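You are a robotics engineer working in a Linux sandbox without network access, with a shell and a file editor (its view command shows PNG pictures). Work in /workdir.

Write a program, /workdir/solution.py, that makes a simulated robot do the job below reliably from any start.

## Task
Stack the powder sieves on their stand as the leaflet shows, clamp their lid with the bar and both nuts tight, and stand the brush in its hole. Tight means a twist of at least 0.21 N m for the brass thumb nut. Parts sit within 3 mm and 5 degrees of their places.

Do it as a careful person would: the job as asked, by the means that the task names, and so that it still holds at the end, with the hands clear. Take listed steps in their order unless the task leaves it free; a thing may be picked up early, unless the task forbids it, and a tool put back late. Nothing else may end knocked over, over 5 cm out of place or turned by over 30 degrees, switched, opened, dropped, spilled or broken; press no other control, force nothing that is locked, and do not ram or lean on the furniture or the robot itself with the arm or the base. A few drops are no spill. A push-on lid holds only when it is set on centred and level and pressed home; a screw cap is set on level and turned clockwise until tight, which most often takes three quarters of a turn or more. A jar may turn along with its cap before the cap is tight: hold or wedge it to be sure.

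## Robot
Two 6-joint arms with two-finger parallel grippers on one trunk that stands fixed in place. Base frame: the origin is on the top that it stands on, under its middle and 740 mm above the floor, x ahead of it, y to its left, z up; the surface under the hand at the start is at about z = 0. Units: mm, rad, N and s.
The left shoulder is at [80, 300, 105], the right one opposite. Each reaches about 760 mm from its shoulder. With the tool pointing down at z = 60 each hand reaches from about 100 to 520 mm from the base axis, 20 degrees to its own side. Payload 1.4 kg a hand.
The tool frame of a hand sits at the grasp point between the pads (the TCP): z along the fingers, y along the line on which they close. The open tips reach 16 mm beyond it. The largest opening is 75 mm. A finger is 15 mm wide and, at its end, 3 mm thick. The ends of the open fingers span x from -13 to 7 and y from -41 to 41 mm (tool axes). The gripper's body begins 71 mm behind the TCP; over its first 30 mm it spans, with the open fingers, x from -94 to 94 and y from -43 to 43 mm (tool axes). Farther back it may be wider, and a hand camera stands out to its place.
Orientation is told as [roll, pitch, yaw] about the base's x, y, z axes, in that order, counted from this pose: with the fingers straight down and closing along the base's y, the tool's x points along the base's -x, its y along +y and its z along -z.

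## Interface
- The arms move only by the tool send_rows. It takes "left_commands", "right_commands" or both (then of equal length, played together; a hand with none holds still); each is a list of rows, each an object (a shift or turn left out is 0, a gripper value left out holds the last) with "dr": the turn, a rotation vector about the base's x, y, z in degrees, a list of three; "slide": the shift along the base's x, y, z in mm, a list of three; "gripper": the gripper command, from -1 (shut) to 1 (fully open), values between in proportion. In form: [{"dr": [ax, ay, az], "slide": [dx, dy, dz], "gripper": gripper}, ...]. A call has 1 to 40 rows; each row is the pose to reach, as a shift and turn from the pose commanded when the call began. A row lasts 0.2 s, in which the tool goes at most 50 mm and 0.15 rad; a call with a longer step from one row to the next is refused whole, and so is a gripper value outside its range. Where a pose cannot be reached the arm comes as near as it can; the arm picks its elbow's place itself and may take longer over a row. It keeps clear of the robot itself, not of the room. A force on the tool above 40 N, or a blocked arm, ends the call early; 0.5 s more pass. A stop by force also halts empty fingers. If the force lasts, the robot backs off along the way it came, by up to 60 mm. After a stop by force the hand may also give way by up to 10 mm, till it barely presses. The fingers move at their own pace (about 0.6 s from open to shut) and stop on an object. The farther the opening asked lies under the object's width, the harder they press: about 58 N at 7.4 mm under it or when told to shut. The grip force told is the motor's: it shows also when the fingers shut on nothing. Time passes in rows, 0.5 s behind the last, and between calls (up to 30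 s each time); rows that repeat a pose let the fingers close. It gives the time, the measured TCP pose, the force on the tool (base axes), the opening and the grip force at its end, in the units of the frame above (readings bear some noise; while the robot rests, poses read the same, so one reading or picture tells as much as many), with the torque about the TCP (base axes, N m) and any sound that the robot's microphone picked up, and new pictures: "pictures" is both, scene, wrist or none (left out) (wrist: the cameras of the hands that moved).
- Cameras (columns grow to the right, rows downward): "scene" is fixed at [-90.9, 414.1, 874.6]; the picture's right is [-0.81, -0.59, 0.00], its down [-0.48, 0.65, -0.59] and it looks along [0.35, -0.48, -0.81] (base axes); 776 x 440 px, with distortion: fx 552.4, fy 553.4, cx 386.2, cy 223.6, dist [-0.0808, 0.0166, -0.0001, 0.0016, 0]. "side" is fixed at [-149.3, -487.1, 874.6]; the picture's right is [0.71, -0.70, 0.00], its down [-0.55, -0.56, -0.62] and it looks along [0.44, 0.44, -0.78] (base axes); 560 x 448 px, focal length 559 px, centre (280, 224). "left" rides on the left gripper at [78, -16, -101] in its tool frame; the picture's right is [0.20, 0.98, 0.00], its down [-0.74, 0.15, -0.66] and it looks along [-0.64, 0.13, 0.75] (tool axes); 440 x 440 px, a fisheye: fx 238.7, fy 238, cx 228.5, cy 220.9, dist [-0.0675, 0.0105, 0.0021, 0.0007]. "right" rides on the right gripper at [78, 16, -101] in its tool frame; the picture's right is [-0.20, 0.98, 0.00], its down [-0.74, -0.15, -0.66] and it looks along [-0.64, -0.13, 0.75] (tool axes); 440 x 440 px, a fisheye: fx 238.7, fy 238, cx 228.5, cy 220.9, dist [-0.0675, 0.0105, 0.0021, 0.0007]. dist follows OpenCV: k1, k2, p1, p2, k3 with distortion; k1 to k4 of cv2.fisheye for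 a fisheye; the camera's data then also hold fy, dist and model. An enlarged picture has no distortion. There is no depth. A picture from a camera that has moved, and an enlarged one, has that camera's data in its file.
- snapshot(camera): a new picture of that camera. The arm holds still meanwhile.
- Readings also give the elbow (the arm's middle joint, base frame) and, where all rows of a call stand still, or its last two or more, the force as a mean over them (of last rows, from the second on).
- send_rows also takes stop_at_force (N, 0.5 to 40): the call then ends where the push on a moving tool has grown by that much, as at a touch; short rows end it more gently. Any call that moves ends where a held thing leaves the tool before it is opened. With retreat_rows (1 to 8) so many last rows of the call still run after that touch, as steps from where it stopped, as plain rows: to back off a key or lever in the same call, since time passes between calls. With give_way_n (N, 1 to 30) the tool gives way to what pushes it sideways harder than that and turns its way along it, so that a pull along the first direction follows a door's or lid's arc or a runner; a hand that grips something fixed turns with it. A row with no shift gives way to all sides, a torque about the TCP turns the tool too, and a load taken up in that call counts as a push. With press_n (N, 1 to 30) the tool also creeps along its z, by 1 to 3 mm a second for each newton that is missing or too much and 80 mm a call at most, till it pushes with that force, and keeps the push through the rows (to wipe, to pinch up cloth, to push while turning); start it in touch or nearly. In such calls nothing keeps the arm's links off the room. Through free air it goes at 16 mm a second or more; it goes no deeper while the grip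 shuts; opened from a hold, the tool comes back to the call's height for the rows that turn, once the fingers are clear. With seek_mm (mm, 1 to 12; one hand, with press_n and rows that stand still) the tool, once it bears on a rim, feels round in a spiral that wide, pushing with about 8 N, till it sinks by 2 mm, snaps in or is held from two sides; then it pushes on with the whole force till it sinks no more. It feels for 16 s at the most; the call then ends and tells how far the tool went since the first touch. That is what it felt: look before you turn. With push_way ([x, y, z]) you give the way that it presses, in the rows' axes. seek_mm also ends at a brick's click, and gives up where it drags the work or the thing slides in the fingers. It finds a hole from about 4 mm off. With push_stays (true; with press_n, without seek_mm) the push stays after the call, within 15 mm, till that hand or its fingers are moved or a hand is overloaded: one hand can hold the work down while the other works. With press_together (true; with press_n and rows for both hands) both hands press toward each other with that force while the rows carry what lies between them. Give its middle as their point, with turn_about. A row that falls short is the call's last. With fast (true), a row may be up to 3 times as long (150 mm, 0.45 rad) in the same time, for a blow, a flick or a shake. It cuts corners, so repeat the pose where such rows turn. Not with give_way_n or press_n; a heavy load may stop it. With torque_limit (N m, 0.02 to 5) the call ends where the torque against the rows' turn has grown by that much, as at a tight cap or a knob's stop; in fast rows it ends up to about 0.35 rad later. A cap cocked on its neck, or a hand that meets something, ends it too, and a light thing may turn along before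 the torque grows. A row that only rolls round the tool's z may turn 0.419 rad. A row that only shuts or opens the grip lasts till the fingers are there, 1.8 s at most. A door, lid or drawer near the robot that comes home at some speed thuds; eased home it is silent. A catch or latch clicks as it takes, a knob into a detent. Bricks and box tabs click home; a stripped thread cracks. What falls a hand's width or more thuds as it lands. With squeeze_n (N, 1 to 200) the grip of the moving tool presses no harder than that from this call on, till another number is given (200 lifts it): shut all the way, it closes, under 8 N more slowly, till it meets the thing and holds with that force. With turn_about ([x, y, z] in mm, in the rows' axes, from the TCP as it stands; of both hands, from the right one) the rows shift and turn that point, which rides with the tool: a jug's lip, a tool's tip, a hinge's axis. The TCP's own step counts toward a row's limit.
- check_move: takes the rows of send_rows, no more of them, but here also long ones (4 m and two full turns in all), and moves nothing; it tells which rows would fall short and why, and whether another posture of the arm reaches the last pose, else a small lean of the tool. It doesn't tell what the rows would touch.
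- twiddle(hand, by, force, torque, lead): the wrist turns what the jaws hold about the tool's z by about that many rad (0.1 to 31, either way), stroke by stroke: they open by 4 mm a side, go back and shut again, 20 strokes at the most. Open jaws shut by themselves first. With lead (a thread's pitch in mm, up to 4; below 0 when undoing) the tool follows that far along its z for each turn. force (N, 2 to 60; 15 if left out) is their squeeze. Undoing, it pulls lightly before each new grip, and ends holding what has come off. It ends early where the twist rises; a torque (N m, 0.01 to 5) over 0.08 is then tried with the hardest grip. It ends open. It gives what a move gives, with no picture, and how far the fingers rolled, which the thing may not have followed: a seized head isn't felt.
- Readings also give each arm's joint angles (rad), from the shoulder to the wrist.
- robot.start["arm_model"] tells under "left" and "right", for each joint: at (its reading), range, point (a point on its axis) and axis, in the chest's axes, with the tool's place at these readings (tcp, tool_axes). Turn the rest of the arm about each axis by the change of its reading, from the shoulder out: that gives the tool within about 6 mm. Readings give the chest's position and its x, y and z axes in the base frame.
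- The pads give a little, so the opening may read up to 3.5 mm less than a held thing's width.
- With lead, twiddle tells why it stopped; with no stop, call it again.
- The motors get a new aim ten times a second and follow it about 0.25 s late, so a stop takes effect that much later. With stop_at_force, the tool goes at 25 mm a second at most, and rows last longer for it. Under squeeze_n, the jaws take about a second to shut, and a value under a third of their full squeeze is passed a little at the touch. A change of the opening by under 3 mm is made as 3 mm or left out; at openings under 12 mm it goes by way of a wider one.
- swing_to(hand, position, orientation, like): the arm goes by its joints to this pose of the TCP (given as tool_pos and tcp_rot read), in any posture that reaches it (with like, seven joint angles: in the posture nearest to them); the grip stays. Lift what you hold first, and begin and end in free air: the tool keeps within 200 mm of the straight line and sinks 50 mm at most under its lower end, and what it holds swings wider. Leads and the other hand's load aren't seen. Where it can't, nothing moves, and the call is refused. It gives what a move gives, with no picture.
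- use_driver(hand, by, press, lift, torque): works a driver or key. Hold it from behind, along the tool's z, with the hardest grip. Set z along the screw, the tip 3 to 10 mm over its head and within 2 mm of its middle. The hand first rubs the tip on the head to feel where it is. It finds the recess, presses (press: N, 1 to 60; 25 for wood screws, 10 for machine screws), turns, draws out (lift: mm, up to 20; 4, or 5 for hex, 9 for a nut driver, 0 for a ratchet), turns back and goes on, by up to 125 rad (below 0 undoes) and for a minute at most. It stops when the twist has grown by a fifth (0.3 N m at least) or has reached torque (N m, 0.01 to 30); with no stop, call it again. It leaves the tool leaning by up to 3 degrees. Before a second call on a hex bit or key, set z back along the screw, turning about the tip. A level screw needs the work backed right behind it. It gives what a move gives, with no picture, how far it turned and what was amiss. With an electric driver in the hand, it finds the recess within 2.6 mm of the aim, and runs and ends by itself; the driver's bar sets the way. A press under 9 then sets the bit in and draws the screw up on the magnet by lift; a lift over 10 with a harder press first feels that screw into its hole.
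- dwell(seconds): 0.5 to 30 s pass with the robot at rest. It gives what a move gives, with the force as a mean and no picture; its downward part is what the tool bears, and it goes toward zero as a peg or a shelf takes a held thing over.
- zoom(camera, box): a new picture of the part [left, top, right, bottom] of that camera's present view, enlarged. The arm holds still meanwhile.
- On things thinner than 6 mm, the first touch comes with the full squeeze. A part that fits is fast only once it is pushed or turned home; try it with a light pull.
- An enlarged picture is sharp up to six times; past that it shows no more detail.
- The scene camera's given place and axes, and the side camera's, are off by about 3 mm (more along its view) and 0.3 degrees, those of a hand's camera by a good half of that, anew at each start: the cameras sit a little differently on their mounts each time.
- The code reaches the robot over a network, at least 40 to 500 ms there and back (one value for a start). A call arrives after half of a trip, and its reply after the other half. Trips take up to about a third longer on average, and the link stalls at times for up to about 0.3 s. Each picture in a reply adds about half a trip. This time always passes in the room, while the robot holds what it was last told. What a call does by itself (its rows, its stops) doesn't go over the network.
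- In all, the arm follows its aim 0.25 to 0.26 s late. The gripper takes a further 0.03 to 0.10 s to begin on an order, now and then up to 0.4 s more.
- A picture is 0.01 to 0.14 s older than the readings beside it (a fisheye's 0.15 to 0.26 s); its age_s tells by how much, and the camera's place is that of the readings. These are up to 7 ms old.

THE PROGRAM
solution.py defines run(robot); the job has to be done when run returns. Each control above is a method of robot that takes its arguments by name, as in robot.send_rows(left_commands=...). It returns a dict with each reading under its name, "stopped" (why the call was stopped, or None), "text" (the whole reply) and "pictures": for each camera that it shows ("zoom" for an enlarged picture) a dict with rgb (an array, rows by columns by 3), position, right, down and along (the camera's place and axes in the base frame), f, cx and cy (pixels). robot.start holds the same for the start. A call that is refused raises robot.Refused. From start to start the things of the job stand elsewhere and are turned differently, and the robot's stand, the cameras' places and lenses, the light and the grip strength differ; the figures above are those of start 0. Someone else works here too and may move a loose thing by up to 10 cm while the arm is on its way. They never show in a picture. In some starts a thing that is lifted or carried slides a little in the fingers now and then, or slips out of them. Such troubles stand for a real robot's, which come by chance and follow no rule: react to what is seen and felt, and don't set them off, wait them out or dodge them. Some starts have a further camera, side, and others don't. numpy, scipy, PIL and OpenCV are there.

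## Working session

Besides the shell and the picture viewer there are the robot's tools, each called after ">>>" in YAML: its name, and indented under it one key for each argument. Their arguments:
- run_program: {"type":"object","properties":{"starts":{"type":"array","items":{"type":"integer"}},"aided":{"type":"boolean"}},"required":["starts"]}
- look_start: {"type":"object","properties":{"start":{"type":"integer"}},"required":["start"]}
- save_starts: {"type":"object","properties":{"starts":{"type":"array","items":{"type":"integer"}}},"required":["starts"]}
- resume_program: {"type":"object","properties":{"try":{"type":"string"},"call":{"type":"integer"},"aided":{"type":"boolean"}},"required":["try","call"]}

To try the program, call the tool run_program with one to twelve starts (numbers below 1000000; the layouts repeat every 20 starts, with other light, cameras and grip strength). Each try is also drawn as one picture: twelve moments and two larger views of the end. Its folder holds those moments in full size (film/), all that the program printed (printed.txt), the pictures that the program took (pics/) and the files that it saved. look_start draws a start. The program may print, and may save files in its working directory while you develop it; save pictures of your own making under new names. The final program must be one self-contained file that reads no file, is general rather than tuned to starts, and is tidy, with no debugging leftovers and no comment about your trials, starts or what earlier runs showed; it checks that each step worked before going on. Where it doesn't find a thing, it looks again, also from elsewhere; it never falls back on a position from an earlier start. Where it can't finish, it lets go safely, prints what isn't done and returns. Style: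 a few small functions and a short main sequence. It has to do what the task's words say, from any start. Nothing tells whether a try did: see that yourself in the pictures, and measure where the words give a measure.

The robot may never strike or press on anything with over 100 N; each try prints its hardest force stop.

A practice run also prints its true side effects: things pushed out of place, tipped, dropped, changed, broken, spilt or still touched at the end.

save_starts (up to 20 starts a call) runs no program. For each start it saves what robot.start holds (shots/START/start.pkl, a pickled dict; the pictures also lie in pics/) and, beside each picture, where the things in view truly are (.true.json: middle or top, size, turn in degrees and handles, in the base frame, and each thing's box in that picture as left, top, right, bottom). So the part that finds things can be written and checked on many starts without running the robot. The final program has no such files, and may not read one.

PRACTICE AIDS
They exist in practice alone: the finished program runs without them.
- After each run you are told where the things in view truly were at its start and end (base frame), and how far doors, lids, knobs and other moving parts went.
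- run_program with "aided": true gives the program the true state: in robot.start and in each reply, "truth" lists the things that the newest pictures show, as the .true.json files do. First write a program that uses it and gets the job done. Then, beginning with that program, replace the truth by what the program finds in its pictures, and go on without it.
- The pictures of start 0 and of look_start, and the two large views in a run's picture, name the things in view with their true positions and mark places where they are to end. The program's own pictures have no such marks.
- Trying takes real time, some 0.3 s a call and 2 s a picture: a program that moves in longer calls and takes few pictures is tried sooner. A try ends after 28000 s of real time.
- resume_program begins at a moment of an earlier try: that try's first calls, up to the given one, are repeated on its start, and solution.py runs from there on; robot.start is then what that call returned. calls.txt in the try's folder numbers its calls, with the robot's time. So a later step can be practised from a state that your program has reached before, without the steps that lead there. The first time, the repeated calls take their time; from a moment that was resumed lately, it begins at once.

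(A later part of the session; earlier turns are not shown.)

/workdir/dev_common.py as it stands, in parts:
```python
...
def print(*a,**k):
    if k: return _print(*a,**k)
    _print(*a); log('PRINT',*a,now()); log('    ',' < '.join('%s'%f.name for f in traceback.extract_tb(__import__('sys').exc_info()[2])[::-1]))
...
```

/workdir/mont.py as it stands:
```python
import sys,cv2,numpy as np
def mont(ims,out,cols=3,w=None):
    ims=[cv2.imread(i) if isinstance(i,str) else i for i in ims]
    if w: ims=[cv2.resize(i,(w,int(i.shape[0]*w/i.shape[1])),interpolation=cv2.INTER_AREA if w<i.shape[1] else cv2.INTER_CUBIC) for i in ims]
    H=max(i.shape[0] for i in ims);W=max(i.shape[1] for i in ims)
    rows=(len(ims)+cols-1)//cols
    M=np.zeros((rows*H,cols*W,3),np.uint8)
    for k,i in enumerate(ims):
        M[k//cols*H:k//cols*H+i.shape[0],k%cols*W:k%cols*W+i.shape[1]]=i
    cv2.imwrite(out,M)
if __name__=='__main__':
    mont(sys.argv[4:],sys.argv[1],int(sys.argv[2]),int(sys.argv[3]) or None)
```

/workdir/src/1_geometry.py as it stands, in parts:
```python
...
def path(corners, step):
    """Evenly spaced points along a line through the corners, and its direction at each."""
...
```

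```bash
cd /workdir && cut -c1-200 runs/028_start0/log.txt | head -130
```

```text
S [230. -75.   0.] [('pan', -100, -75, 22), ('white', -1, 175, 25), ('blue', 48, -304, 25), ('yellow', 57, 267, 25), ('green', 109, -101, 25), ('red', -130, 176, 13), ('black', 144, -7, 25), ('lid', -
 view 0 left [-29.9 174.7 294.6] [t5 c3 cpu1 21:34]
   see 1 l stand d [ 1.4  0.2  1.3 -0.1  0.1  0.1] 0.69 at [-47.9 -98.6  -4. ] t4 TRUE stand [ 0.   0.  11.5] t0 y-90
  learn left [-47.9 -98.6  -4.   -0.2   3.7   1.5] off [ 0.3 -1.  -0.1 -1.8  0.6 -1.9] [-8.8 -3.1 -0.8]
 view 2 right [ -29.6 -225.5  294.7] [t12 c7 cpu2 21:34]
   see 3 r stand d [-0.4 -0.2  1.1  0.   0.  -0.1] 0.74 at [-29.  -92.7   8.1] t3 TRUE stand [ 0.   0.  11.5] t0 y-90
  learn right [-29.  -92.7   8.1   0.8  -2.7   1.7] off [-0.7  0.8  0.4  1.3  0.3  1. ] [-0.3  0.2  0.4]
SAVED pan [t12 c8 cpu4 21:34]
 view 4 right [110.7 -36.2 161.6] [t25 c18 cpu4 21:34]
   see 5 r stand d [ 0.3 -0.8 -0.1 -0.1 -0.3  0.3] 0.78 at [-5.5 -2.1 -2.7] t0 TRUE stand [ 0.   0.  11.5] t0 y-90
  learn right [-5.5 -2.1 -2.7  0.3  0.3  0.1] off [-0.7  0.   0.   2.3  0.5  1.1] [ 6.4  3.  -2. ]
 view 6 right [114.4 -34.  165.3] [t25 c20 cpu5 21:34]
   see 7 r sieve d [ 0.3  1.9  3.3 -1.3  0.   0. ] 0.84 at [  47.3 -304.8   11.5] t0 TRUE blue [  48. -304.   12.] t0 y90
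   see 8 r sieve d [ 0.3 -5.1  5.8  2.4  0.7  0. ] 0.84 at [ 55.5 266.6  12.5] t0 TRUE yellow [ 57. 267.  12.] t0 y-170
   see 9 r sieve d [-1.2  1.5  2.1  1.3  0.4 -0. ] 0.89 at [ -2.2 174.   12.8] t0 TRUE white [ -1. 175.  12.] t0 y172
   see 10 r sieve d [-0.7 -0.5  1.7 -1.7  3.6  0. ] 0.80 at [142.7  -7.4  11.8] t0 TRUE black [144.  -7.  12.] t0 y-14
   see 11 r lid d [ 0.8  0.9  2.1 -0.3  0.8 -0. ] 0.72 at [ -36.6 -175.3   12.7] t0 TRUE lid [ -36. -175.   12.] t0 y-158
   see 12 r bar d [-1.7 -1.  -0.1 -1.4  0.1 -0.4] 0.64 at [152.6 285.4  12.9] t40 TRUE bar [140. 195.  24.] t0 y-90
   see 13 r nut d [-1.3  0.2  3.8  0.1 -0.3 -7.2] 0.76 at [207.4 -75.4  13.2] t0 TRUE nut [209. -75.  12.] t0 y-116
   see 14 r nut d [-0.1 -1.6  2.7  0.5  0.3 -9.2] 0.83 at [ 79.4 142.3  12.4] t0 TRUE nut [ 81. 143.  12.] t0 y-143
  lost ['pan', 'green', 'red', 'bar', 'brush']
 view 15 left [-39.6 440.4 230.7] [t38 c32 cpu11 21:34]
   see 16 l sieve d [ 0.5 -0.5  1.9 -1.2 -0.2 -0. ] 0.84 at [-131.6  175.    -2.2] t1 TRUE red [-130.  176.    0.] t0 y-30
  lost ['pan', 'green', 'bar', 'brush']
 view 17 right [  65.1 -252.7  241.3] [t49 c37 cpu13 21:34]
   see 18 r sieve d [-0.3 -0.6  2.8  1.3 -0.6 -0. ] 0.75 at [ 107.4 -102.9   11.3] t1 TRUE green [ 109. -101.   12.] t0 y-152
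  lost ['pan', 'bar', 'brush']
 view 19 left [ 73.4 316.2 238.5] [t59 c42 cpu16 21:35]
   see 20 l bar d [ 2.6  3.5  4.6  5.3 -1.4  0.1] 0.78 at [137.6 194.1  21.3] t1 TRUE bar [140. 195.  24.] t0 y-90
  lost ['pan', 'brush']
 view 21 right [ -32.3 -137.5  231.9] [t69 c48 cpu20 21:35]
   see 22 r stand d [-0.  -0.4  0.3  0.1  0.1  0. ] 0.78 at [ 0.8 -1.7  0. ] t0 TRUE stand [ 0.   0.  11.5] t0 y-90
  learn right [ 0.8 -1.7  0.  -0.3  0.  -0.3] off [-0.6 -0.1  0.2  2.2  0.4  1.2] [ 6.8  2.6 -2.1]
 view 23 right [ -32.2 -137.5  231.5] [t69 c50 cpu20 21:35]
   see 24 r sieve d [-2.9  2.6 -9.9 -2.6  3.9  0. ] 0.34 at [218.6 -63.2  -1. ] t31 TRUE black [144.  -7.  12.] t0 y-14
   see 25 r sieve d [ -2.2  -3.3 -11.2  -0.3   0.7  -0. ] 0.32 at [ 215.3 -118.8   -0.6] t27 TRUE green [ 109. -101.   12.] t0 y-152
   see 26 r sieve d [ -4.7  -0.8 -11.1  -2.4  -0.3  -0. ] 0.30 at [213.5 -91.6   0.7] t27 TRUE green [ 109. -101.   12.] t0 y-152
  lost ['pan', 'brush']
 view 27 left [ 41.  263.2 179.4] [t75 c57 cpu21 21:35]
  lost ['pan', 'brush']
 view 28 left [ 52.8 421.6 232.9] [t79 c61 cpu22 21:35]
  lost ['pan', 'brush']
 view 29 right [  66.3 -264.2  207.6] [t85 c65 cpu22 21:35]
   see 30 r brush d [-3.7 -0.4  6.8  1.5  2.8 -0. ] 0.32 at [ 141.7 -285.4   20.1] t4 TRUE brush [ 140.  -283.    12.5] t0 y-90
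  lost ['pan', 'brush']
 view 31 right [  22.5 -334.   161.7] [t94 c71 cpu23 21:35]
   see 32 r brush d [-5.8  0.5 -6.7  0.8 -0.2  0. ] 0.54 at [ 135.2 -282.2    8.5] t1 TRUE brush [ 140.  -283.    12.5] t0 y-90
  lost ['pan']
 view 33 left [-26.1 174.1 194.1] [t99 c76 cpu24 21:35]
   see 34 l stand d [ 0.2  1.5  1.4 -0.  -0.2  0.1] 0.70 at [-2.1 -0.2  2. ] t0 TRUE stand [ 0.   0.  11.5] t0 y-90
  learn left [-2.1 -0.2  2.  -0.1  0.1 -0.2] off [ 0.2 -0.5 -0.4 -2.   0.7 -2. ] [-11.4  -2.5  -1.6]
 view 35 left [-25.7 174.1 192.8] [t99 c78 cpu24 21:35]
   see 36 l sieve d [ 2.1  4.   3.4  0.8 -0.8 -0. ] 0.68 at [-95.8 -74.8  10.1] t25 TRUE pan [-100.  -75.    9.] t26 y-162
  lost []
 plan pan [-95.8 -74.8  10.1] t25 route ('left', (0, 0, 26), 35, -132, 0) [t99 c80 cpu25 21:35]
   see 37 l sieve d [-0.9  6.5  7.5  0.4 -0.8  0.6] 0.75 at [-94.2 -78.8  19. ] t25 TRUE pan [-100.  -75.    9.] t26 y-162
   see 38 l sieve d [-0.6  0.8 -0.5  0.   0.2  0.3] 0.77 at [-93.1 -78.9  19. ] t25 TRUE pan [-100.  -75.    9.] t26 y-162
   grip 35.0 0.0 F [-1.6  3.9 -0.6]
   see 39 l sieve d [-0.5  0.3 -0.7 -0.6 -0.3 -0. ] 0.74 at [-113.5  -77.6   55.7] t24 TRUE pan [-119.  -75.   45.] t25 y-163
  watch from [  29.4 -260.1  123.5] [t149 c106 cpu30 21:36]
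   see 40 l sieve d [-0.2 -0.  -0.8  0.2  0.3 -0. ] 0.76 at [-86.4   1.1  52.6] t1 TRUE pan [-89.   2.  44.] t2 y-29
   see 41 l stand d [ 2.3 -0.3 10.  -0.8 -0.4  0.5] 0.76 at [ 3.2 -2.  10. ] t1 TRUE stand [ 0.   0.  11.5] t0 y-90
   see 42 l sieve d [-0.3  0.  -0.5  0.1  0.2 -0. ] 0.80 at [-0.1 -0.  56. ] t0 TRUE pan [-1.  0. 59.] t0 y-28
   see 43 l stand d [ 0.9  0.5 -1.8 -0.1  0.1  0. ] 0.73 at [ 0.6  0.3 -1.8] t0 TRUE stand [ 0.   0.  11.5] t0 y-90
   see 44 r stand d [ 0.2  3.1  0.7 -0.1 -0.  -0.2] 0.81 at [0.3 2.9 0.7] t0 TRUE stand [ 0.   0.  11.5] t0 y-90
   see 45 r sieve d [ 0.4 -0.8  0.1 -0.1 -0.2  0.2] 0.74 at [-0.5 -1.2 57.8] t0 TRUE pan [-1.  0. 59.] t0 y-28
  fused [-0.5 -0.3 57.8  0.2  0.3  0. ] TRUE pan [-1.  0. 59.] t0 y-28 F [-1.1  4.4 -2.9]
   see 46 l sieve d [-0.3 -0.  -0.3  0.   0.2 -0.1] 0.81 at [ 0.2 -1.  43.3] t0 TRUE pan [ 0.  0. 45.] t0 y-29
   see 47 l stand d [-0.1 -0.1  0.1 -0.1 -0.1 -0.1] 0.71 at [ 0.2 -0.3  0.1] t0 TRUE stand [ 0.   0.  11.5] t0 y-90
   see 48 r stand d [ 0.1 -0.2  0.1  0.1  0.1 -0. ] 0.81 at [-0.  -0.1  0.1] t0 TRUE stand [ 0.   0.  11.5] t0 y-90
   see 49 r sieve d [ 0.6 -0.8  0.1 -0.2 -0.3  0.2] 0.79 at [ 0.7 -1.5 43.4] t0 TRUE pan [ 1.  0. 45.] t0 y-29
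  fused [ 0.7 -0.7 43.3 -0.2  0.4 -0. ] TRUE pan [ 1.  0. 45.] t0 y-29 F [-1.8  5.  -1.9]
   see 50 l sieve d [-0.2  0.  -0.4  0.2  0.2 -0.1] 0.79 at [-0.6 -0.5 32.8] t0 TRUE pan [ 1.  0. 35.] t0 y-28
   see 51 l stand d [-0.9 -0.6 -0.2  0.  -0.1 -0.3] 0.72 at [-0.8 -0.6 -0.2] t0 TRUE stand [ 0.   0.  11.5] t0 y-90
   see 52 r stand d [ 0.2 -0.2  0.   0.1  0.1 -0. ] 0.88 at [-0.1 -0.1  0. ] t0 TRUE stand [ 0.   0.  11.5] t0 y-90
   see 53 r sieve d [ 0.5 -0.6  0.1 -0.1 -0.4  0.1] 0.76 at [ 0.7 -0.6 33.1] t0 TRUE pan [ 0.  0. 34.] t0 y-29
  fused [ 0.7  0.1 33.1 -0.   0.2  0. ] TRUE pan [ 0.  0. 34.] t0 y-29 F [-0.1  0.4  1.1]
  let go [t187 c144 cpu33 21:36]
   see 54 r sieve d [ 0.6 -0.8 -1.4 -0.2 -0.1  0. ] 0.65 at [ 0.6 -0.8 32.6] t0 TRUE pan [ 0.  0. 34.] t0 y-29
DONE pan [t201 c151 cpu35 21:37]
SAVED white [t201 c151 cpu35 21:37]
 plan white [ -2.2 174.   12.8] t0 route ('right', (0, 0, 26), 5, 149, 0) [t201 c152 cpu36 21:37]
   see 55 r sieve d [-0.4 -7.3  4.4 -0.7 -0.5 -0.1] 0.87 at [  1.8 180.2  17.2] t1 TRUE white [ -1. 175.  12.] t0 y172
   see 56 r sieve d [-0.7 -0.1 -0.2  0.  -0.2 -0.1] 0.83 at [  2.4 179.9  17. ] t1 TRUE white [ -1. 175.  12.] t0 y172
   grip 36.1 0.2 F [0.9 4.6 6.6]
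   see 57 r sieve d [ 1.5 -0.  -0.2 -0.1  0.5 -0.1] 0.70 at [  1.1 180.4  61.7] t1 TRUE white [ -2. 176.  56.] t0 y174
  watch from [106.1 284.9 168.3] [t243 c171 cpu41 21:37]
   see 58 r sieve d [-0.1 -0.1 -0.8  0.1  1.4 -0. ] 0.79 at [-85.3  -1.1  75. ] t1 TRUE white [-86.  -5.  72.] t1 y25
   see 59 r stand d [ 3.2  3.9  2.9  0.4 -0.1  0.2] 0.71 at [3.4 4.7 2.9] t0 TRUE stand [ 0.   0.  11.5] t0 y-90
   see 60 r sieve d [-0.1  0.  -0.3  0.2  0.8  0. ] 0.86 at [-0.3  0.1 75.3] t1 TRUE white [ 2.  2. 76.] t0 y25
   see 61 r stand d [-1.2 -1.9 -1.  -0.1 -0.  -0.1] 0.78 at [-1.1 -2.  -1. ] t0 TRUE stand [ 0.   0.  11.5] t0 y-90
   see 62 l stand d [-0.9  1.   1.9  0.3  0.2 -0.1] 0.68 at [-1.2  1.6  1.9] t0 TRUE stand [ 0.   0.  11.5] t0 y-90
   see 63 l sieve d [ 0.7  0.  -2.1  0.1 -0.3  0.1] 0.63 at [ 1.5  2.1 74.1] t0 TRUE white [ 2.  2. 76.] t0 y25
  fused [ 1.5  1.9 75.2  0.   0.6  0.3] TRUE white [ 2.  2. 76.] t0 y25 F [-0.7 -2.3 -2. ]
   see 64 r sieve d [-0.1 -0.  -0.2  0.1  0.5  0. ] 0.88 at [ 0.   0.1 63. ] t1 TRUE white [ 0.  0. 64.] t0 y25
   see 65 r stand d [ 0.9 -0.3 -0.4  0.1  0.2 -0.1] 0.76 at [ 0.6 -0.  -0.4] t0 TRUE stand [ 0.   0.  11.5] t0 y-90
   see 66 l stand d [ 0.2 -0.1 -0.1 -0.  -0.   0.1] 0.66 at [ 0.3 -0.2 -0.1] t0 TRUE stand [ 0.   0.  11.5] t0 y-90
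   see 67 l sieve d [ 0.7  0.5 -1.4  0.3 -0.3  0.1] 0.68 at [-0.1  0.7 62. ] t0 TRUE white [ 0.  0. 64.] t0 y25
  fused [-0.2  0.2 62.7  0.1  0.3  0. ] TRUE white [ 0.  0. 64.] t0 y25 F [-0.1 -0.5 -1.2]
   see 68 r sieve d [-0.2  0.  -0.  -0.   0.5  0.1] 0.77 at [-0.4  1.  53. ] t1 TRUE white [ 1.  0. 54.] t0 y25
   see 69 r stand d [-0.1  0.6 -0.1  0.   0.   0.2] 0.81 at [-0.2  0.7 -0.1] t0 TRUE stand [ 0.   0.  11.5] t0 y-90
   see 70 l stand d [ 0.1  0.1 -0.   0.  -0.  -0. ] 0.70 at [ 0.2  0.2 -0. ] t0 TRUE stand [ 0.   0.  11.5] t0 y-90
   see 71 l sieve d [ 0.9  1.  -0.3  0.2 -0.5 -0. ] 0.65 at [ 0.7  1.3 52.8] t0 TRUE white [ 1.  0. 54.] t0 y25
  fused [ 0.4  0.2 52.9 -0.   0.6  0. ] TRUE white [ 1.  0. 54.] t0 y25 F [0.5 0.2 1.4]
  let go [t270 c199 cpu44 21:38]
   see 72 l sieve d [ 0.8  1.1 -1.4  0.   0.  -0. ] 0.68 at [ 0.8  1.1 52.6] t0 TRUE white [ 1.  0. 54.] t0 y25
PRINT white: there is no free way [t277 c204 cpu48 21:38]
     travel < park < clear_hands < persist
 view 73 right [-35.2 -40.7 224.4] [t291 c211 cpu50 21:38]
  lost ['white']
 view 74 left [ 43.3  99.6 249.6] [t296 c215 cpu50 21:38]
  lost ['white']
 view 75 left [117.   80.1 215.6] [t299 c219 cpu51 21:38]
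   see 76 l sieve d [ 6.2  1.1  8.6 -3.1  2.1  0. ] 0.41 at [-23.2 -16.3  40.7] t7 TRUE pan [-17.  -7.  34.] t0 y-20
  lost ['white']
 view 77 left [ 167.9  351.4 -288.5] [t307 c224 cpu52 21:38]
  lost ['white']
  REFUSED send_rows row 1 steps farther than a row can; nothing moved
PRINT white: row 1 steps farther than a row can; nothing moved [t307 c227 cpu52 21:38]
     _answer < call < f < send < _logged < follow < travel < go_and_look < find < install < persist
  REFUSED send_rows row 1 steps farther than a row can; nothing moved
PRINT white: row 1 steps farther than a row can; nothing moved [t307 c230 cpu53 21:38]
     _answer < call < f < send < _logged < follow < travel < park < clear_hands < persist
  REFUSED send_rows row 1 steps farther than a row can; nothing moved
PRINT white: row 1 steps farther than a row can; nothing moved [t307 c233 cpu53 21:38]
     _answer < call < f < send < _logged < follow < travel < park < clear_hands < persist
  REFUSED send_rows row 1 steps farther than a row can; nothing moved
PRINT white: row 1 steps farther than a row can; nothing moved [t307 c236 cpu53 21:38]
     _answer < call < f < send < _logged < follow < travel < park < clear_hands < persist
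  REFUSED send_rows row 1 steps farther than a row can; nothing moved
```

```bash
cd /workdir && cut -c1-170 runs/028_start4/log.txt | grep -v "lost \['brush'\]" | grep -v "stand d" | awk '/ view /{v=$0; n++; next} {if(v){print substr(v,1,75); v=""} print}' | head -150
```

```text
S [280.  25.   0.] [('pan', -100, -248, 22), ('white', -113, 267, 19), ('blue', 53, -345, 20), ('yellow', 66, 261, 25), ('green', 73, -221, 25), ('red', -120, -47, 13), (
 view 0 left [-28.9 175.1 294.5] [t5 c3 cpu1 21:34]
  learn left [ 17.6 -17.3  16.7  -2.1  -2.2  -0.9] off [-0.4  0.9  0.6  1.3  1.2 -0.2] [0.6 0.6 0.3]
 view 2 right [ -29.2 -225.4  295.4] [t12 c7 cpu2 21:34]
  learn right [22.  13.6 15.3  1.3 -3.2  1.5] off [-0.6  1.1  0.3  1.8  0.6  0.8] [-0.1 -1.4  0.7]
SAVED pan [t12 c8 cpu3 21:34]
 view 4 right [  59.4 -137.5  161. ] [t25 c18 cpu4 21:34]
  learn right [-7.1 -6.5 -0.3 -0.4  0.   0.1] off [-0.8  1.4 -1.3  3.   0.3  0.6] [ 2.8  1.9 -4. ]
 view 6 right [  64.7 -134.7  161.4] [t25 c20 cpu4 21:34]
   see 7 r sieve d [-0.4 -0.1  1.7  0.3  1.6  0. ] 0.80 at [-123.4  -46.8   -4.2] t0 TRUE red [-120.  -47.    0.] t0 y31
   see 8 r sieve d [ 0.   1.7 -1.   1.3  0.4 -0. ] 0.77 at [ 57.9 155.3   7.6] t0 TRUE black [ 60. 155.  12.] t0 y-90
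   see 9 r sieve d [-1.3 -0.3 -0.7  0.6 -0.7 -0. ] 0.76 at [ -97.2 -248.1    5.7] t26 TRUE pan [-100. -248.    9.] t26 y68
   see 10 r bar d [-0.7  0.6  1.3  0.7 -0.5  0.3] 0.85 at [138.5 196.1  18.3] t1 TRUE bar [140. 195.  24.] t0 y-90
   see 11 r nut d [-0.8 -0.9  2.3  0.6 -0.4 -5.6] 0.76 at [182.7 -25.4   7.5] t0 TRUE nut [186. -24.  12.] t0 y-47
   see 12 r nut d [ 0.5  0.7 -0.2  0.9 -0.8  7.9] 0.84 at [153.4  84.8   7.8] t0 TRUE nut [156.  86.  12.] t0 y-154
  lost ['white', 'blue', 'yellow', 'green', 'lid', 'brush']
 view 13 left [-10.8 250.  145.4] [t40 c30 cpu10 21:34]
   see 14 l sieve d [ 1.  -0.6  1.1 -0.2 -0.6 -0. ] 0.90 at [-117.8  269.7    4.5] t16 TRUE white [-113.  267.    6.] t16 y-178
   see 15 l sieve d [-0.  -0.4  1.   0.2 -0.1  0. ] 0.85 at [ 57.6 263.7   8.1] t1 TRUE yellow [ 66. 261.  12.] t0 y39
  lost ['blue', 'green', 'lid', 'brush']
 view 16 right [  33.6 -304.8  192.7] [t49 c36 cpu11 21:34]
   see 17 r sieve d [-0.4  0.4 -0.5  0.5  0.3 -0. ] 0.48 at [  69.2 -219.9   12.3] t8 TRUE green [  73. -221.   12.] t0 y-113
   see 18 r sieve d [-0.3  1.1  1.4  0.9 -0.6  0. ] 0.81 at [  48.8 -340.     6.7] t20 TRUE blue [  53. -345.    7.] t21 y114
   see 19 r lid d [ 5.3 14.9 -8.1 -0.3 -0.1  0. ] 0.34 at [  73.5 -206.8   -5.2] t4 TRUE lid [ -92. -342.    8.] t23 y161
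   see 20 r lid d [ 0.5  1.5  0.6 -0.9  2.2 -0. ] 0.75 at [ -95.  -337.     9.1] t23 TRUE lid [ -92. -342.    8.] t23 y161
  lost ['green', 'brush']
 view 21 left [ 66.8 295.2 160.2] [t60 c44 cpu13 21:35]
  lost ['green', 'brush']
 view 22 right [  28.9 -219.2  213.5] [t82 c90 cpu17 21:35]
  learn right [-0.1 -2.2 -2.8  0.1 -0.1 -0.1] off [-0.7  1.4 -1.5  3.4  0.4  0.6] [ 3.9  2.9 -4.2]
 view 24 right [  29.3 -217.9  214.6] [t82 c92 cpu17 21:35]
   see 25 r sieve d [ 0.2  0.2  0.   0.4 -0.8  0. ] 0.78 at [  72.5 -222.7   10.4] t0 TRUE green [  73. -221.   12.] t0 y-113
 view 27 right [ -60.7 -200.4  231. ] [t91 c101 cpu19 21:35]
  learn right [-0.5  1.   1.4  0.2 -0.1  0. ] off [-0.6  1.3 -1.4  3.3  0.4  0.7] [ 4.6  2.5 -4. ]
 view 32 left [ -2.8 145.6 254.6] [t105 c116 cpu21 21:35]
  learn left [-2.   4.8 -2.5 -0.   0.   0.2] off [-0.2 -0.7  0.8  2.8  1.3 -0.1] [12.2 -3.4 -1. ]
 view 37 right [  50.  -104.9  263.3] [t119 c131 cpu23 21:36]
  learn right [ 0.4  1.4 -0.2  0.2  0.   0. ] off [-0.7  1.2 -1.4  3.4  0.5  0.7] [ 5.   2.6 -4. ]
 view 43 left [ 58.9 128.9 238.8] [t145 c154 cpu25 21:36]
  learn left [ 2.   0.8  1.5 -0.3 -0.2  0.1] off [-0.3 -0.1  0.5  2.6  1.2 -0.3] [ 8.8 -3.5 -0.9]
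 view 48 left [ 44.3  98.5 229.5] [t162 c169 cpu28 21:36]
  learn left [-2.3  1.   2.1 -0.   0.  -0.4] off [-0.4  0.2  0.1  2.6  1.2 -0.3] [ 7.7 -3.6 -1.8]
 view 53 left [  0.1  64.1 229.7] [t177 c185 cpu30 21:36]
  learn left [-0.2 -1.2  0.8 -0.3 -0.1 -0.1] off [-0.4  0.2  0.1  2.7  1.3 -0.3] [ 7.9 -3.7 -1.8]
 view 59 right [ -18.6 -136.9  162.2] [t207 c209 cpu33 21:37]
  learn right [-0.2  0.4  1.8  0.4 -0.4 -0.2] off [-0.5  1.3 -1.7  3.7  0.6  0.8] [ 5.6  2.3 -5.1]
 view 64 left [-135.7   51.4  204.9] [t225 c223 cpu36 21:37]
  learn left [ 0.4 -2.6  2.3 -0.3  0.   0.1] off [-0.2  0.1  0.3  2.6  1.4 -0.1] [ 8.8 -3.1 -1.6]
 view 66 left [-135.7   52.3  204.4] [t225 c225 cpu36 21:37]
PRINT pan: not found: brush [t225 c225 cpu36 21:37]
     find < install < persist
 view 67 right [-100.9 -186.3  212.3] [t240 c235 cpu37 21:37]
   see 68 r sieve d [-0.2 -2.6  0.7 -5.3  0.3 -0. ] 0.76 at [ -99.7 -247.4    8. ] t13 TRUE pan [-100. -248.    9.] t26 y68
 view 97 left [  8.2 278.8 218.8] [t386 c360 cpu56 21:39]
PRINT pan: not found: brush [t386 c360 cpu57 21:39]
     find < install < persist
 view 98 right [ -23.8 -243.5  234.9] [t399 c370 cpu57 21:39]
   see 99 r sieve d [ 2.8 -0.5  1.2 -0.3 -8.7 -0. ] 0.74 at [ -95.3 -250.1   11.3] t26 TRUE pan [-100. -248.    9.] t26 y68
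   see 100 r sieve d [ -3.7   3.8 -10.5   0.1   1.    0. ] 0.32 at [ 219.  -151.1    2.1] t33 TRUE green [  73. -221.   12.] t0 y-113
   see 101 r sieve d [ 4.8 -1.1  5.   0.4  5.8  0. ] 0.32 at [ 234.8 -188.4    9.9] t38 TRUE green [  73. -221.   12.] t0 y-113
 view 130 right [  25.  -351.8  233.7] [t577 c495 cpu78 21:41]
   see 131 r brush d [ 4.8  2.9 -6.4  3.4 -6.2  0. ] 0.56 at [ 141.4 -281.6    7.6] t5 TRUE brush [ 137.  -285.    12.5] t6 y-94
  lost []
PRINT pan: not found:  [t577 c496 cpu78 21:41]
     find < install < persist
 view 132 right [ -65.  -178.   243.3] [t593 c506 cpu79 21:42]
   see 133 r sieve d [ 1.6  0.6  1.   0.1 -0.4  0. ] 0.82 at [ -93.  -246.4   11.7] t26 TRUE pan [-100. -248.    9.] t26 y68
  lost []
 plan pan [-117.8  269.7    4.5] t16 route None [t593 c507 cpu80 21:42]
 plan pan [-117.8  269.7    4.5] t16 relay None [t593 c509 cpu82 21:42]
PRINT pan: it cannot be taken where it lies [t593 c509 cpu82 21:42]
     install < persist
 view 134 left [-37.1 176.7 208.7] [t605 c516 cpu83 21:42]
   see 135 l sieve d [ 1.1  0.1  0.7 -0.5 -1.   0. ] 0.89 at [-111.3  267.7    5.9] t16 TRUE white [-113.  267.    6.] t16 y-178
  lost []
 plan pan [-111.3  267.7    5.9] t16 route None [t605 c517 cpu84 21:42]
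 plan pan [-111.3  267.7    5.9] t16 relay ('left', (0, -26, 26), -30, 44, False) [t605 c518 cpu85 21:42]
PRINT pan: there is no room for the hand [t605 c518 cpu85 21:42]
     travel < close_in < take < install < persist
 view 136 left [-29.  263.1 157.6] [t615 c525 cpu85 21:42]
   see 137 l sieve d [ 3.8  3.6  1.   0.4 -0.4 -0. ] 0.87 at [-114.1  268.1    6.2] t16 TRUE white [-113.  267.    6.] t16 y-178
  lost []
 plan pan [ -93.  -246.4   11.7] t26 route None [t615 c526 cpu86 21:42]
 plan pan [ -93.  -246.4   11.7] t26 relay ('right', (0, 26, 26), -30, 14, False) [t615 c527 cpu88 21:42]
   see 138 r sieve d [-2.5  2.1  1.1 -0.1  0.3 -0.1] 0.79 at [ -96.2 -245.    11.4] t26 TRUE pan [-100. -248.    9.] t26 y68
   see 139 r sieve d [-0.1 -1.  -0.1 -0.1  0.2 -0.2] 0.79 at [ -96.  -245.9   11.4] t26 TRUE pan [-100. -248.    9.] t26 y68
   grip 4.9 50.2 F [-3.1  0.2  5.8]
   see 140 r sieve d [-0.9  1.4 -2.7 -0.   3.  -0. ] 0.78 at [-115.4 -243.4   47.6] t23 TRUE pan [-118. -247.   45.] t24 y63
 plan pan [ 128.8 -108.1   12. ] t0 route None [t635 c541 cpu89 21:42]
 plan pan [ 93.8 -38.1  12. ] t0 route None [t635 c541 cpu89 21:42]
 plan pan [93.8 -3.1 12. ] t0 route None [t635 c541 cpu90 21:42]
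 plan pan [ 93.8 -73.1  12. ] t0 route None [t635 c541 cpu90 21:42]
 plan pan [ -11.2 -178.1   12. ] t0 route None [t635 c541 cpu91 21:42]
 plan pan [128.8 -73.1  12. ] t0 route None [t635 c541 cpu92 21:42]
 plan pan [ -46.2 -178.1   12. ] t0 route None [t635 c541 cpu92 21:42]
 plan pan [ 128.8 -143.1   12. ] t0 route None [t635 c541 cpu93 21:42]
 plan pan [93.8 31.9 12. ] t0 route None [t635 c541 cpu93 21:42]
 plan pan [ 163.8 -108.1   12. ] t0 route None [t635 c541 cpu94 21:42]
 plan pan [  93.8 -108.1   12. ] t0 route None [t635 c541 cpu94 21:42]
 plan pan [  93.8 -143.1   12. ] t0 route None [t635 c541 cpu95 21:42]
 plan pan [93.8 66.9 12. ] t0 route None [t635 c541 cpu95 21:42]
 plan pan [ -46.2 -213.1   12. ] t0 route None [t635 c541 cpu96 21:42]
 plan pan [ 163.8 -143.1   12. ] t0 route None [t635 c541 cpu96 21:42]
 plan pan [128.8  -3.1  12. ] t0 route None [t635 c541 cpu97 21:42]
 plan pan [-46.2 171.9  12. ] t0 route None [t635 c541 cpu98 21:42]
 plan pan [128.8  31.9  12. ] t0 route None [t635 c541 cpu98 21:42]
 plan pan [-46.2 136.9  12. ] t0 route None [t635 c541 cpu99 21:42]
 plan pan [ 163.8 -178.1   12. ] t0 route None [t635 c541 cpu99 21:42]
  NOTE right ['stopped in row 20 (right hand): the held thing left the tool; the commanded pose is now the measured one'] F [0.7 0.2 0.5] gap 0.0 at [ 153.8 -107.8   92.9
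PRINT pan: stopped in row 20 (right hand): the held thing left the tool; the commanded pose is now the measured one [t652 c544 cpu100 21:42]
     send < _logged < follow < travel < set_down < clear_hands < persist
 view 141 left [ 76.9  38.1 202.2] [t665 c554 cpu100 21:43]
   see 142 l sieve d [ 1.2 -2.8 -4.2 -2.7 -0.5 -0. ] 0.76 at [138.  -86.2   9.9] t0 TRUE pan [137. -87.  12.] t0 y-53
  lost []
 plan pan [138.  -86.2   9.9] t0 route None [t665 c555 cpu101 21:43]
 plan pan [138.  -86.2   9.9] t0 relay ('right', (0, 26, 26), -30, -75, False) [t665 c556 cpu102 21:43]
   see 143 r sieve d [ 1.4 -1.6 -1.6 -0.2 -0.2  0. ] 0.80 at [136.9 -87.9   8.3] t0 TRUE pan [137. -87.  12.] t0 y-53
   see 144 r sieve d [-0.9 -0.3 -0.7  0.  -0.  -0. ] 0.78 at [136.3 -87.1   7.6] t0 TRUE pan [137. -87.  12.] t0 y-53
   grip 5.7 50.1 F [ 0.6 -2.4  4.2]
   see 145 r sieve d [-0.6  1.3 -1.9 -0.4  4.4 -0. ] 0.70 at [138.3 -83.9  48.4] t4 TRUE pan [140. -86.  52.] t4 y-54
 plan pan [ 128.8 -108.1   12. ] t0 route None [t695 c579 cpu103 21:43]
 plan pan [ 93.8 -73.1  12. ] t0 route None [t695 c579 cpu104 21:43]
 plan pan [ -11.2 -178.1   12. ] t0 route None [t695 c579 cpu105 21:43]
 plan pan [128.8 -73.1  12. ] t0 route None [t695 c579 cpu105 21:43]
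 plan pan [ -46.2 -178.1   12. ] t0 route None [t695 c579 cpu106 21:43]
 plan pan [ 128.8 -143.1   12. ] t0 route None [t695 c579 cpu107 21:43]
 plan pan [ 163.8 -108.1   12. ] t0 route None [t695 c579 cpu107 21:43]
 plan pan [  93.8 -108.1   12. ] t0 route None [t695 c579 cpu108 21:43]
 plan pan [  93.8 -143.1   12. ] t0 route None [t695 c579 cpu109 21:43]
 plan pan [ -46.2 -213.1   12. ] t0 route None [t695 c579 cpu109 21:43]
 plan pan [ 163.8 -143.1   12. ] t0 route None [t695 c579 cpu110 21:43]
 plan pan [ 163.8 -178.1   12. ] t0 route None [t695 c579 cpu110 21:43]
   see 146 r sieve d [-0.2  0.   0.1  1.1  0.7 -0. ] 0.75 at [ 131.7 -107.6   55. ] t2 TRUE pan [ 134. -109.   60.] t2 y-40
  NOTE right ["stopped in row 7 (right hand): the force on the tool changed by as much as was asked; the commanded pose now lies on the row's line, as far along as the to
  let go [t719 c591 cpu111 21:43]
 plan pan [ 129.8 -107.6    7.6] t0 route ('right', (0, 0, 26), 35, 120, 0) [t728 c598 cpu111 21:43]
   see 147 r sieve d [ 0.8 -1.   0.7  0.1 -0.2 -0. ] 0.82 at [ 130.3 -106.4    8.3] t0 TRUE pan [ 132. -108.   12.] t0 y-40
   see 148 r sieve d [ 0.2 -0.4 -0.1  0.1 -0.1  0. ] 0.84 at [ 130.5 -106.     8.2] t0 TRUE pan [ 132. -108.   12.] t0 y-40
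   grip 34.6 0.1 F [0.7 1.2 1.9]
   see 149 r sieve d [-0.8 -0.4 -0.  -0.3  0.3  0. ] 0.77 at [ 131.5 -106.9   50.4] t0 TRUE pan [ 133. -108.   53.] t0 y-41
  watch from [ 64.1 273.8 103.1] [t779 c624 cpu118 21:44]
   see 150 r sieve d [-0.6  0.2 -0.7  0.6 -0.4  0. ] 0.75 at [-88.   -1.3  54.2] t0 TRUE pan [-87.  -7.  53.] t0 y-160
   see 152 r sieve d [ 0.1  0.1 -0.5  0.5 -0.4  0. ] 0.81 at [ 0.8  0.3 55.5] t1 TRUE pan [-3.  1. 58.] t1 y-160
   see 155 l sieve d [ 0.4  0.1 -0.   0.  -0.5  0. ] 0.77 at [-2.5  1.2 56.6] t1 TRUE pan [-3.  1. 58.] t1 y-160
  fused [-2.6  1.  56.7  0.6 -0.3  0.5] TRUE pan [-3.  1. 58.] t1 y-160 F [-0.3  4.9  0.4]
   see 156 r sieve d [-0.1  0.  -0.1  0.2 -0.2  0. ] 0.80 at [-0.1  0.6 42.2] t0 TRUE pan [ 0.  1. 44.] t0 y-161
   see 159 l sieve d [ 0.6  0.4  0.1  0.1 -0.3 -0. ] 0.83 at [ 0.2  1.1 42.6] t1 TRUE pan [ 0.  1. 44.] t1 y-161
  fused [ 0.1  0.6 42.5  0.1 -0.2  0.1] TRUE pan [ 0.  1. 44.] t1 y-161 F [ 0.   0.7 -1.7]
   see 160 r sieve d [ 0.2 -0.  -0.2  0.1 -0.3  0. ] 0.77 at [-0.7 -0.2 32.2] t0 TRUE pan [ 0. -1. 34.] t0 y-161
   see 163 l sieve d [ 0.2  0.2  0.   0.  -0.   0.3] 0.80 at [ 0.1 -0.5 32.6] t0 TRUE pan [ 0. -1. 34.] t0 y-161
```

```bash
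cd /workdir && cut -c1-150 runs/028_start4/log.txt | grep -v "stand d" | grep -E "green|PRINT|plan white|DONE|NOTE|^     [a-z]" | tail -32; cd runs/028_start4; ls o*wide.jpg | wc -l; python3 - <<'EOF'
import glob,cv2,sys
sys.path.insert(0,'/workdir')
from mont import mont
import os
os.chdir('/workdir')
fs=sorted(glob.glob('runs/028_start*/o*brush.jpg'))
print(fs)
ims=[]
for f in fs[:12]:
    im=cv2.imread(f); cv2.putText(im,f[9:],(5,20),0,.6,(0,0,255),2); ims.append(im)
mont(ims,'v/m.jpg',5,400)
EOF
```

```text
PRINT pan: there is no room for the hand [t605 c518 cpu85 21:42]
     travel < close_in < take < install < persist
  NOTE right ['stopped in row 20 (right hand): the held thing left the tool; the commanded pose is now the measured one'] F [0.7 0.2 0.5] gap 0.0 at [
PRINT pan: stopped in row 20 (right hand): the held thing left the tool; the commanded pose is now the measured one [t652 c544 cpu100 21:42]
     send < _logged < follow < travel < set_down < clear_hands < persist
  NOTE right ["stopped in row 7 (right hand): the force on the tool changed by as much as was asked; the commanded pose now lies on the row's line, as
DONE pan [t839 c675 cpu122 21:45]
 plan white [-114.1  268.1    6.2] t16 route None [t839 c675 cpu123 21:45]
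 plan white [-114.1  268.1    6.2] t16 relay ('left', (0, -26, 26), -30, 44, False) [t839 c676 cpu124 21:45]
PRINT white: there is no room for the hand [t839 c676 cpu124 21:45]
     travel < close_in < take < install < persist
 plan white [-110.4  268.2    7.2] t16 route None [t846 c681 cpu126 21:45]
 plan white [-110.4  268.2    7.2] t16 relay ('left', (0, -26, 26), -30, 44, False) [t846 c682 cpu128 21:45]
 plan white [ 128.8 -108.1   12. ] t0 route ('right', (0, 0, 26), 5, 45, 0) [t870 c700 cpu129 21:45]
 plan white [ 93.8 -38.1  12. ] t0 route ('right', (0, 0, 26), 5, 105, 0) [t870 c702 cpu130 21:45]
  NOTE left ["stopped in row 8 (left hand): the force on the tool changed by as much as was asked; the commanded pose now lies on the row's line, as f
 plan white [ 90.3 -38.2  11.7] t1 route ('left', (0, 0, 26), 5, 29, 0) [t895 c717 cpu131 21:45]
PRINT white: there is no free way [t938 c747 cpu137 21:46]
     travel < put < install < persist
 plan white [ 93.8 -38.1  12. ] t0 route ('left', (0, 0, 26), 5, 30, 0) [t938 c748 cpu138 21:46]
 plan white [93.8 -3.1 12. ] t0 route ('left', (0, 0, 26), 5, -135, 0) [t938 c750 cpu144 21:46]
 plan white [ 93.8 -73.1  12. ] t0 route ('left', (0, 0, 26), 5, 60, 0) [t938 c752 cpu150 21:46]
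  NOTE left ["stopped in row 7 (left hand): the force on the tool changed by as much as was asked; the commanded pose now lies on the row's line, as f
 plan white [ 92.5 -72.4  12.8] t0 route ('right', (0, 0, 26), 5, 119, 0) [t980 c767 cpu154 21:47]
PRINT white: there is no free way [t1006 c783 cpu161 21:47]
     travel < put < install < persist
 plan white [ 128.8 -108.1   12. ] t0 route ('right', (0, 0, 26), 5, 60, 0) [t1006 c785 cpu161 21:47]
  NOTE right ["stopped in row 4 (right hand): the force on the tool changed by as much as was asked; the commanded pose now lies on the row's line, as
 plan white [ 125.5 -108.1   33.7] t0 route ('right', (0, 0, 26), 5, 30, 0) [t1042 c802 cpu163 21:48]
DONE white [t1138 c870 cpu173 21:49]
PRINT enough; not done: blue, yellow, green, red, black, lid, bar, left nut, right nut, tightening the nuts, brush [t1138 c870 cpu173 21:49]
     persist < run
107
['runs/028_start0/o030_rbrush.jpg', 'runs/028_start0/o032_rbrush.jpg', 'runs/028_start19/o043_rbrush.jpg', 'runs/028_start4/o131_rbrush.jpg', 'runs/028_start6/o018_rbrush.jpg']
```

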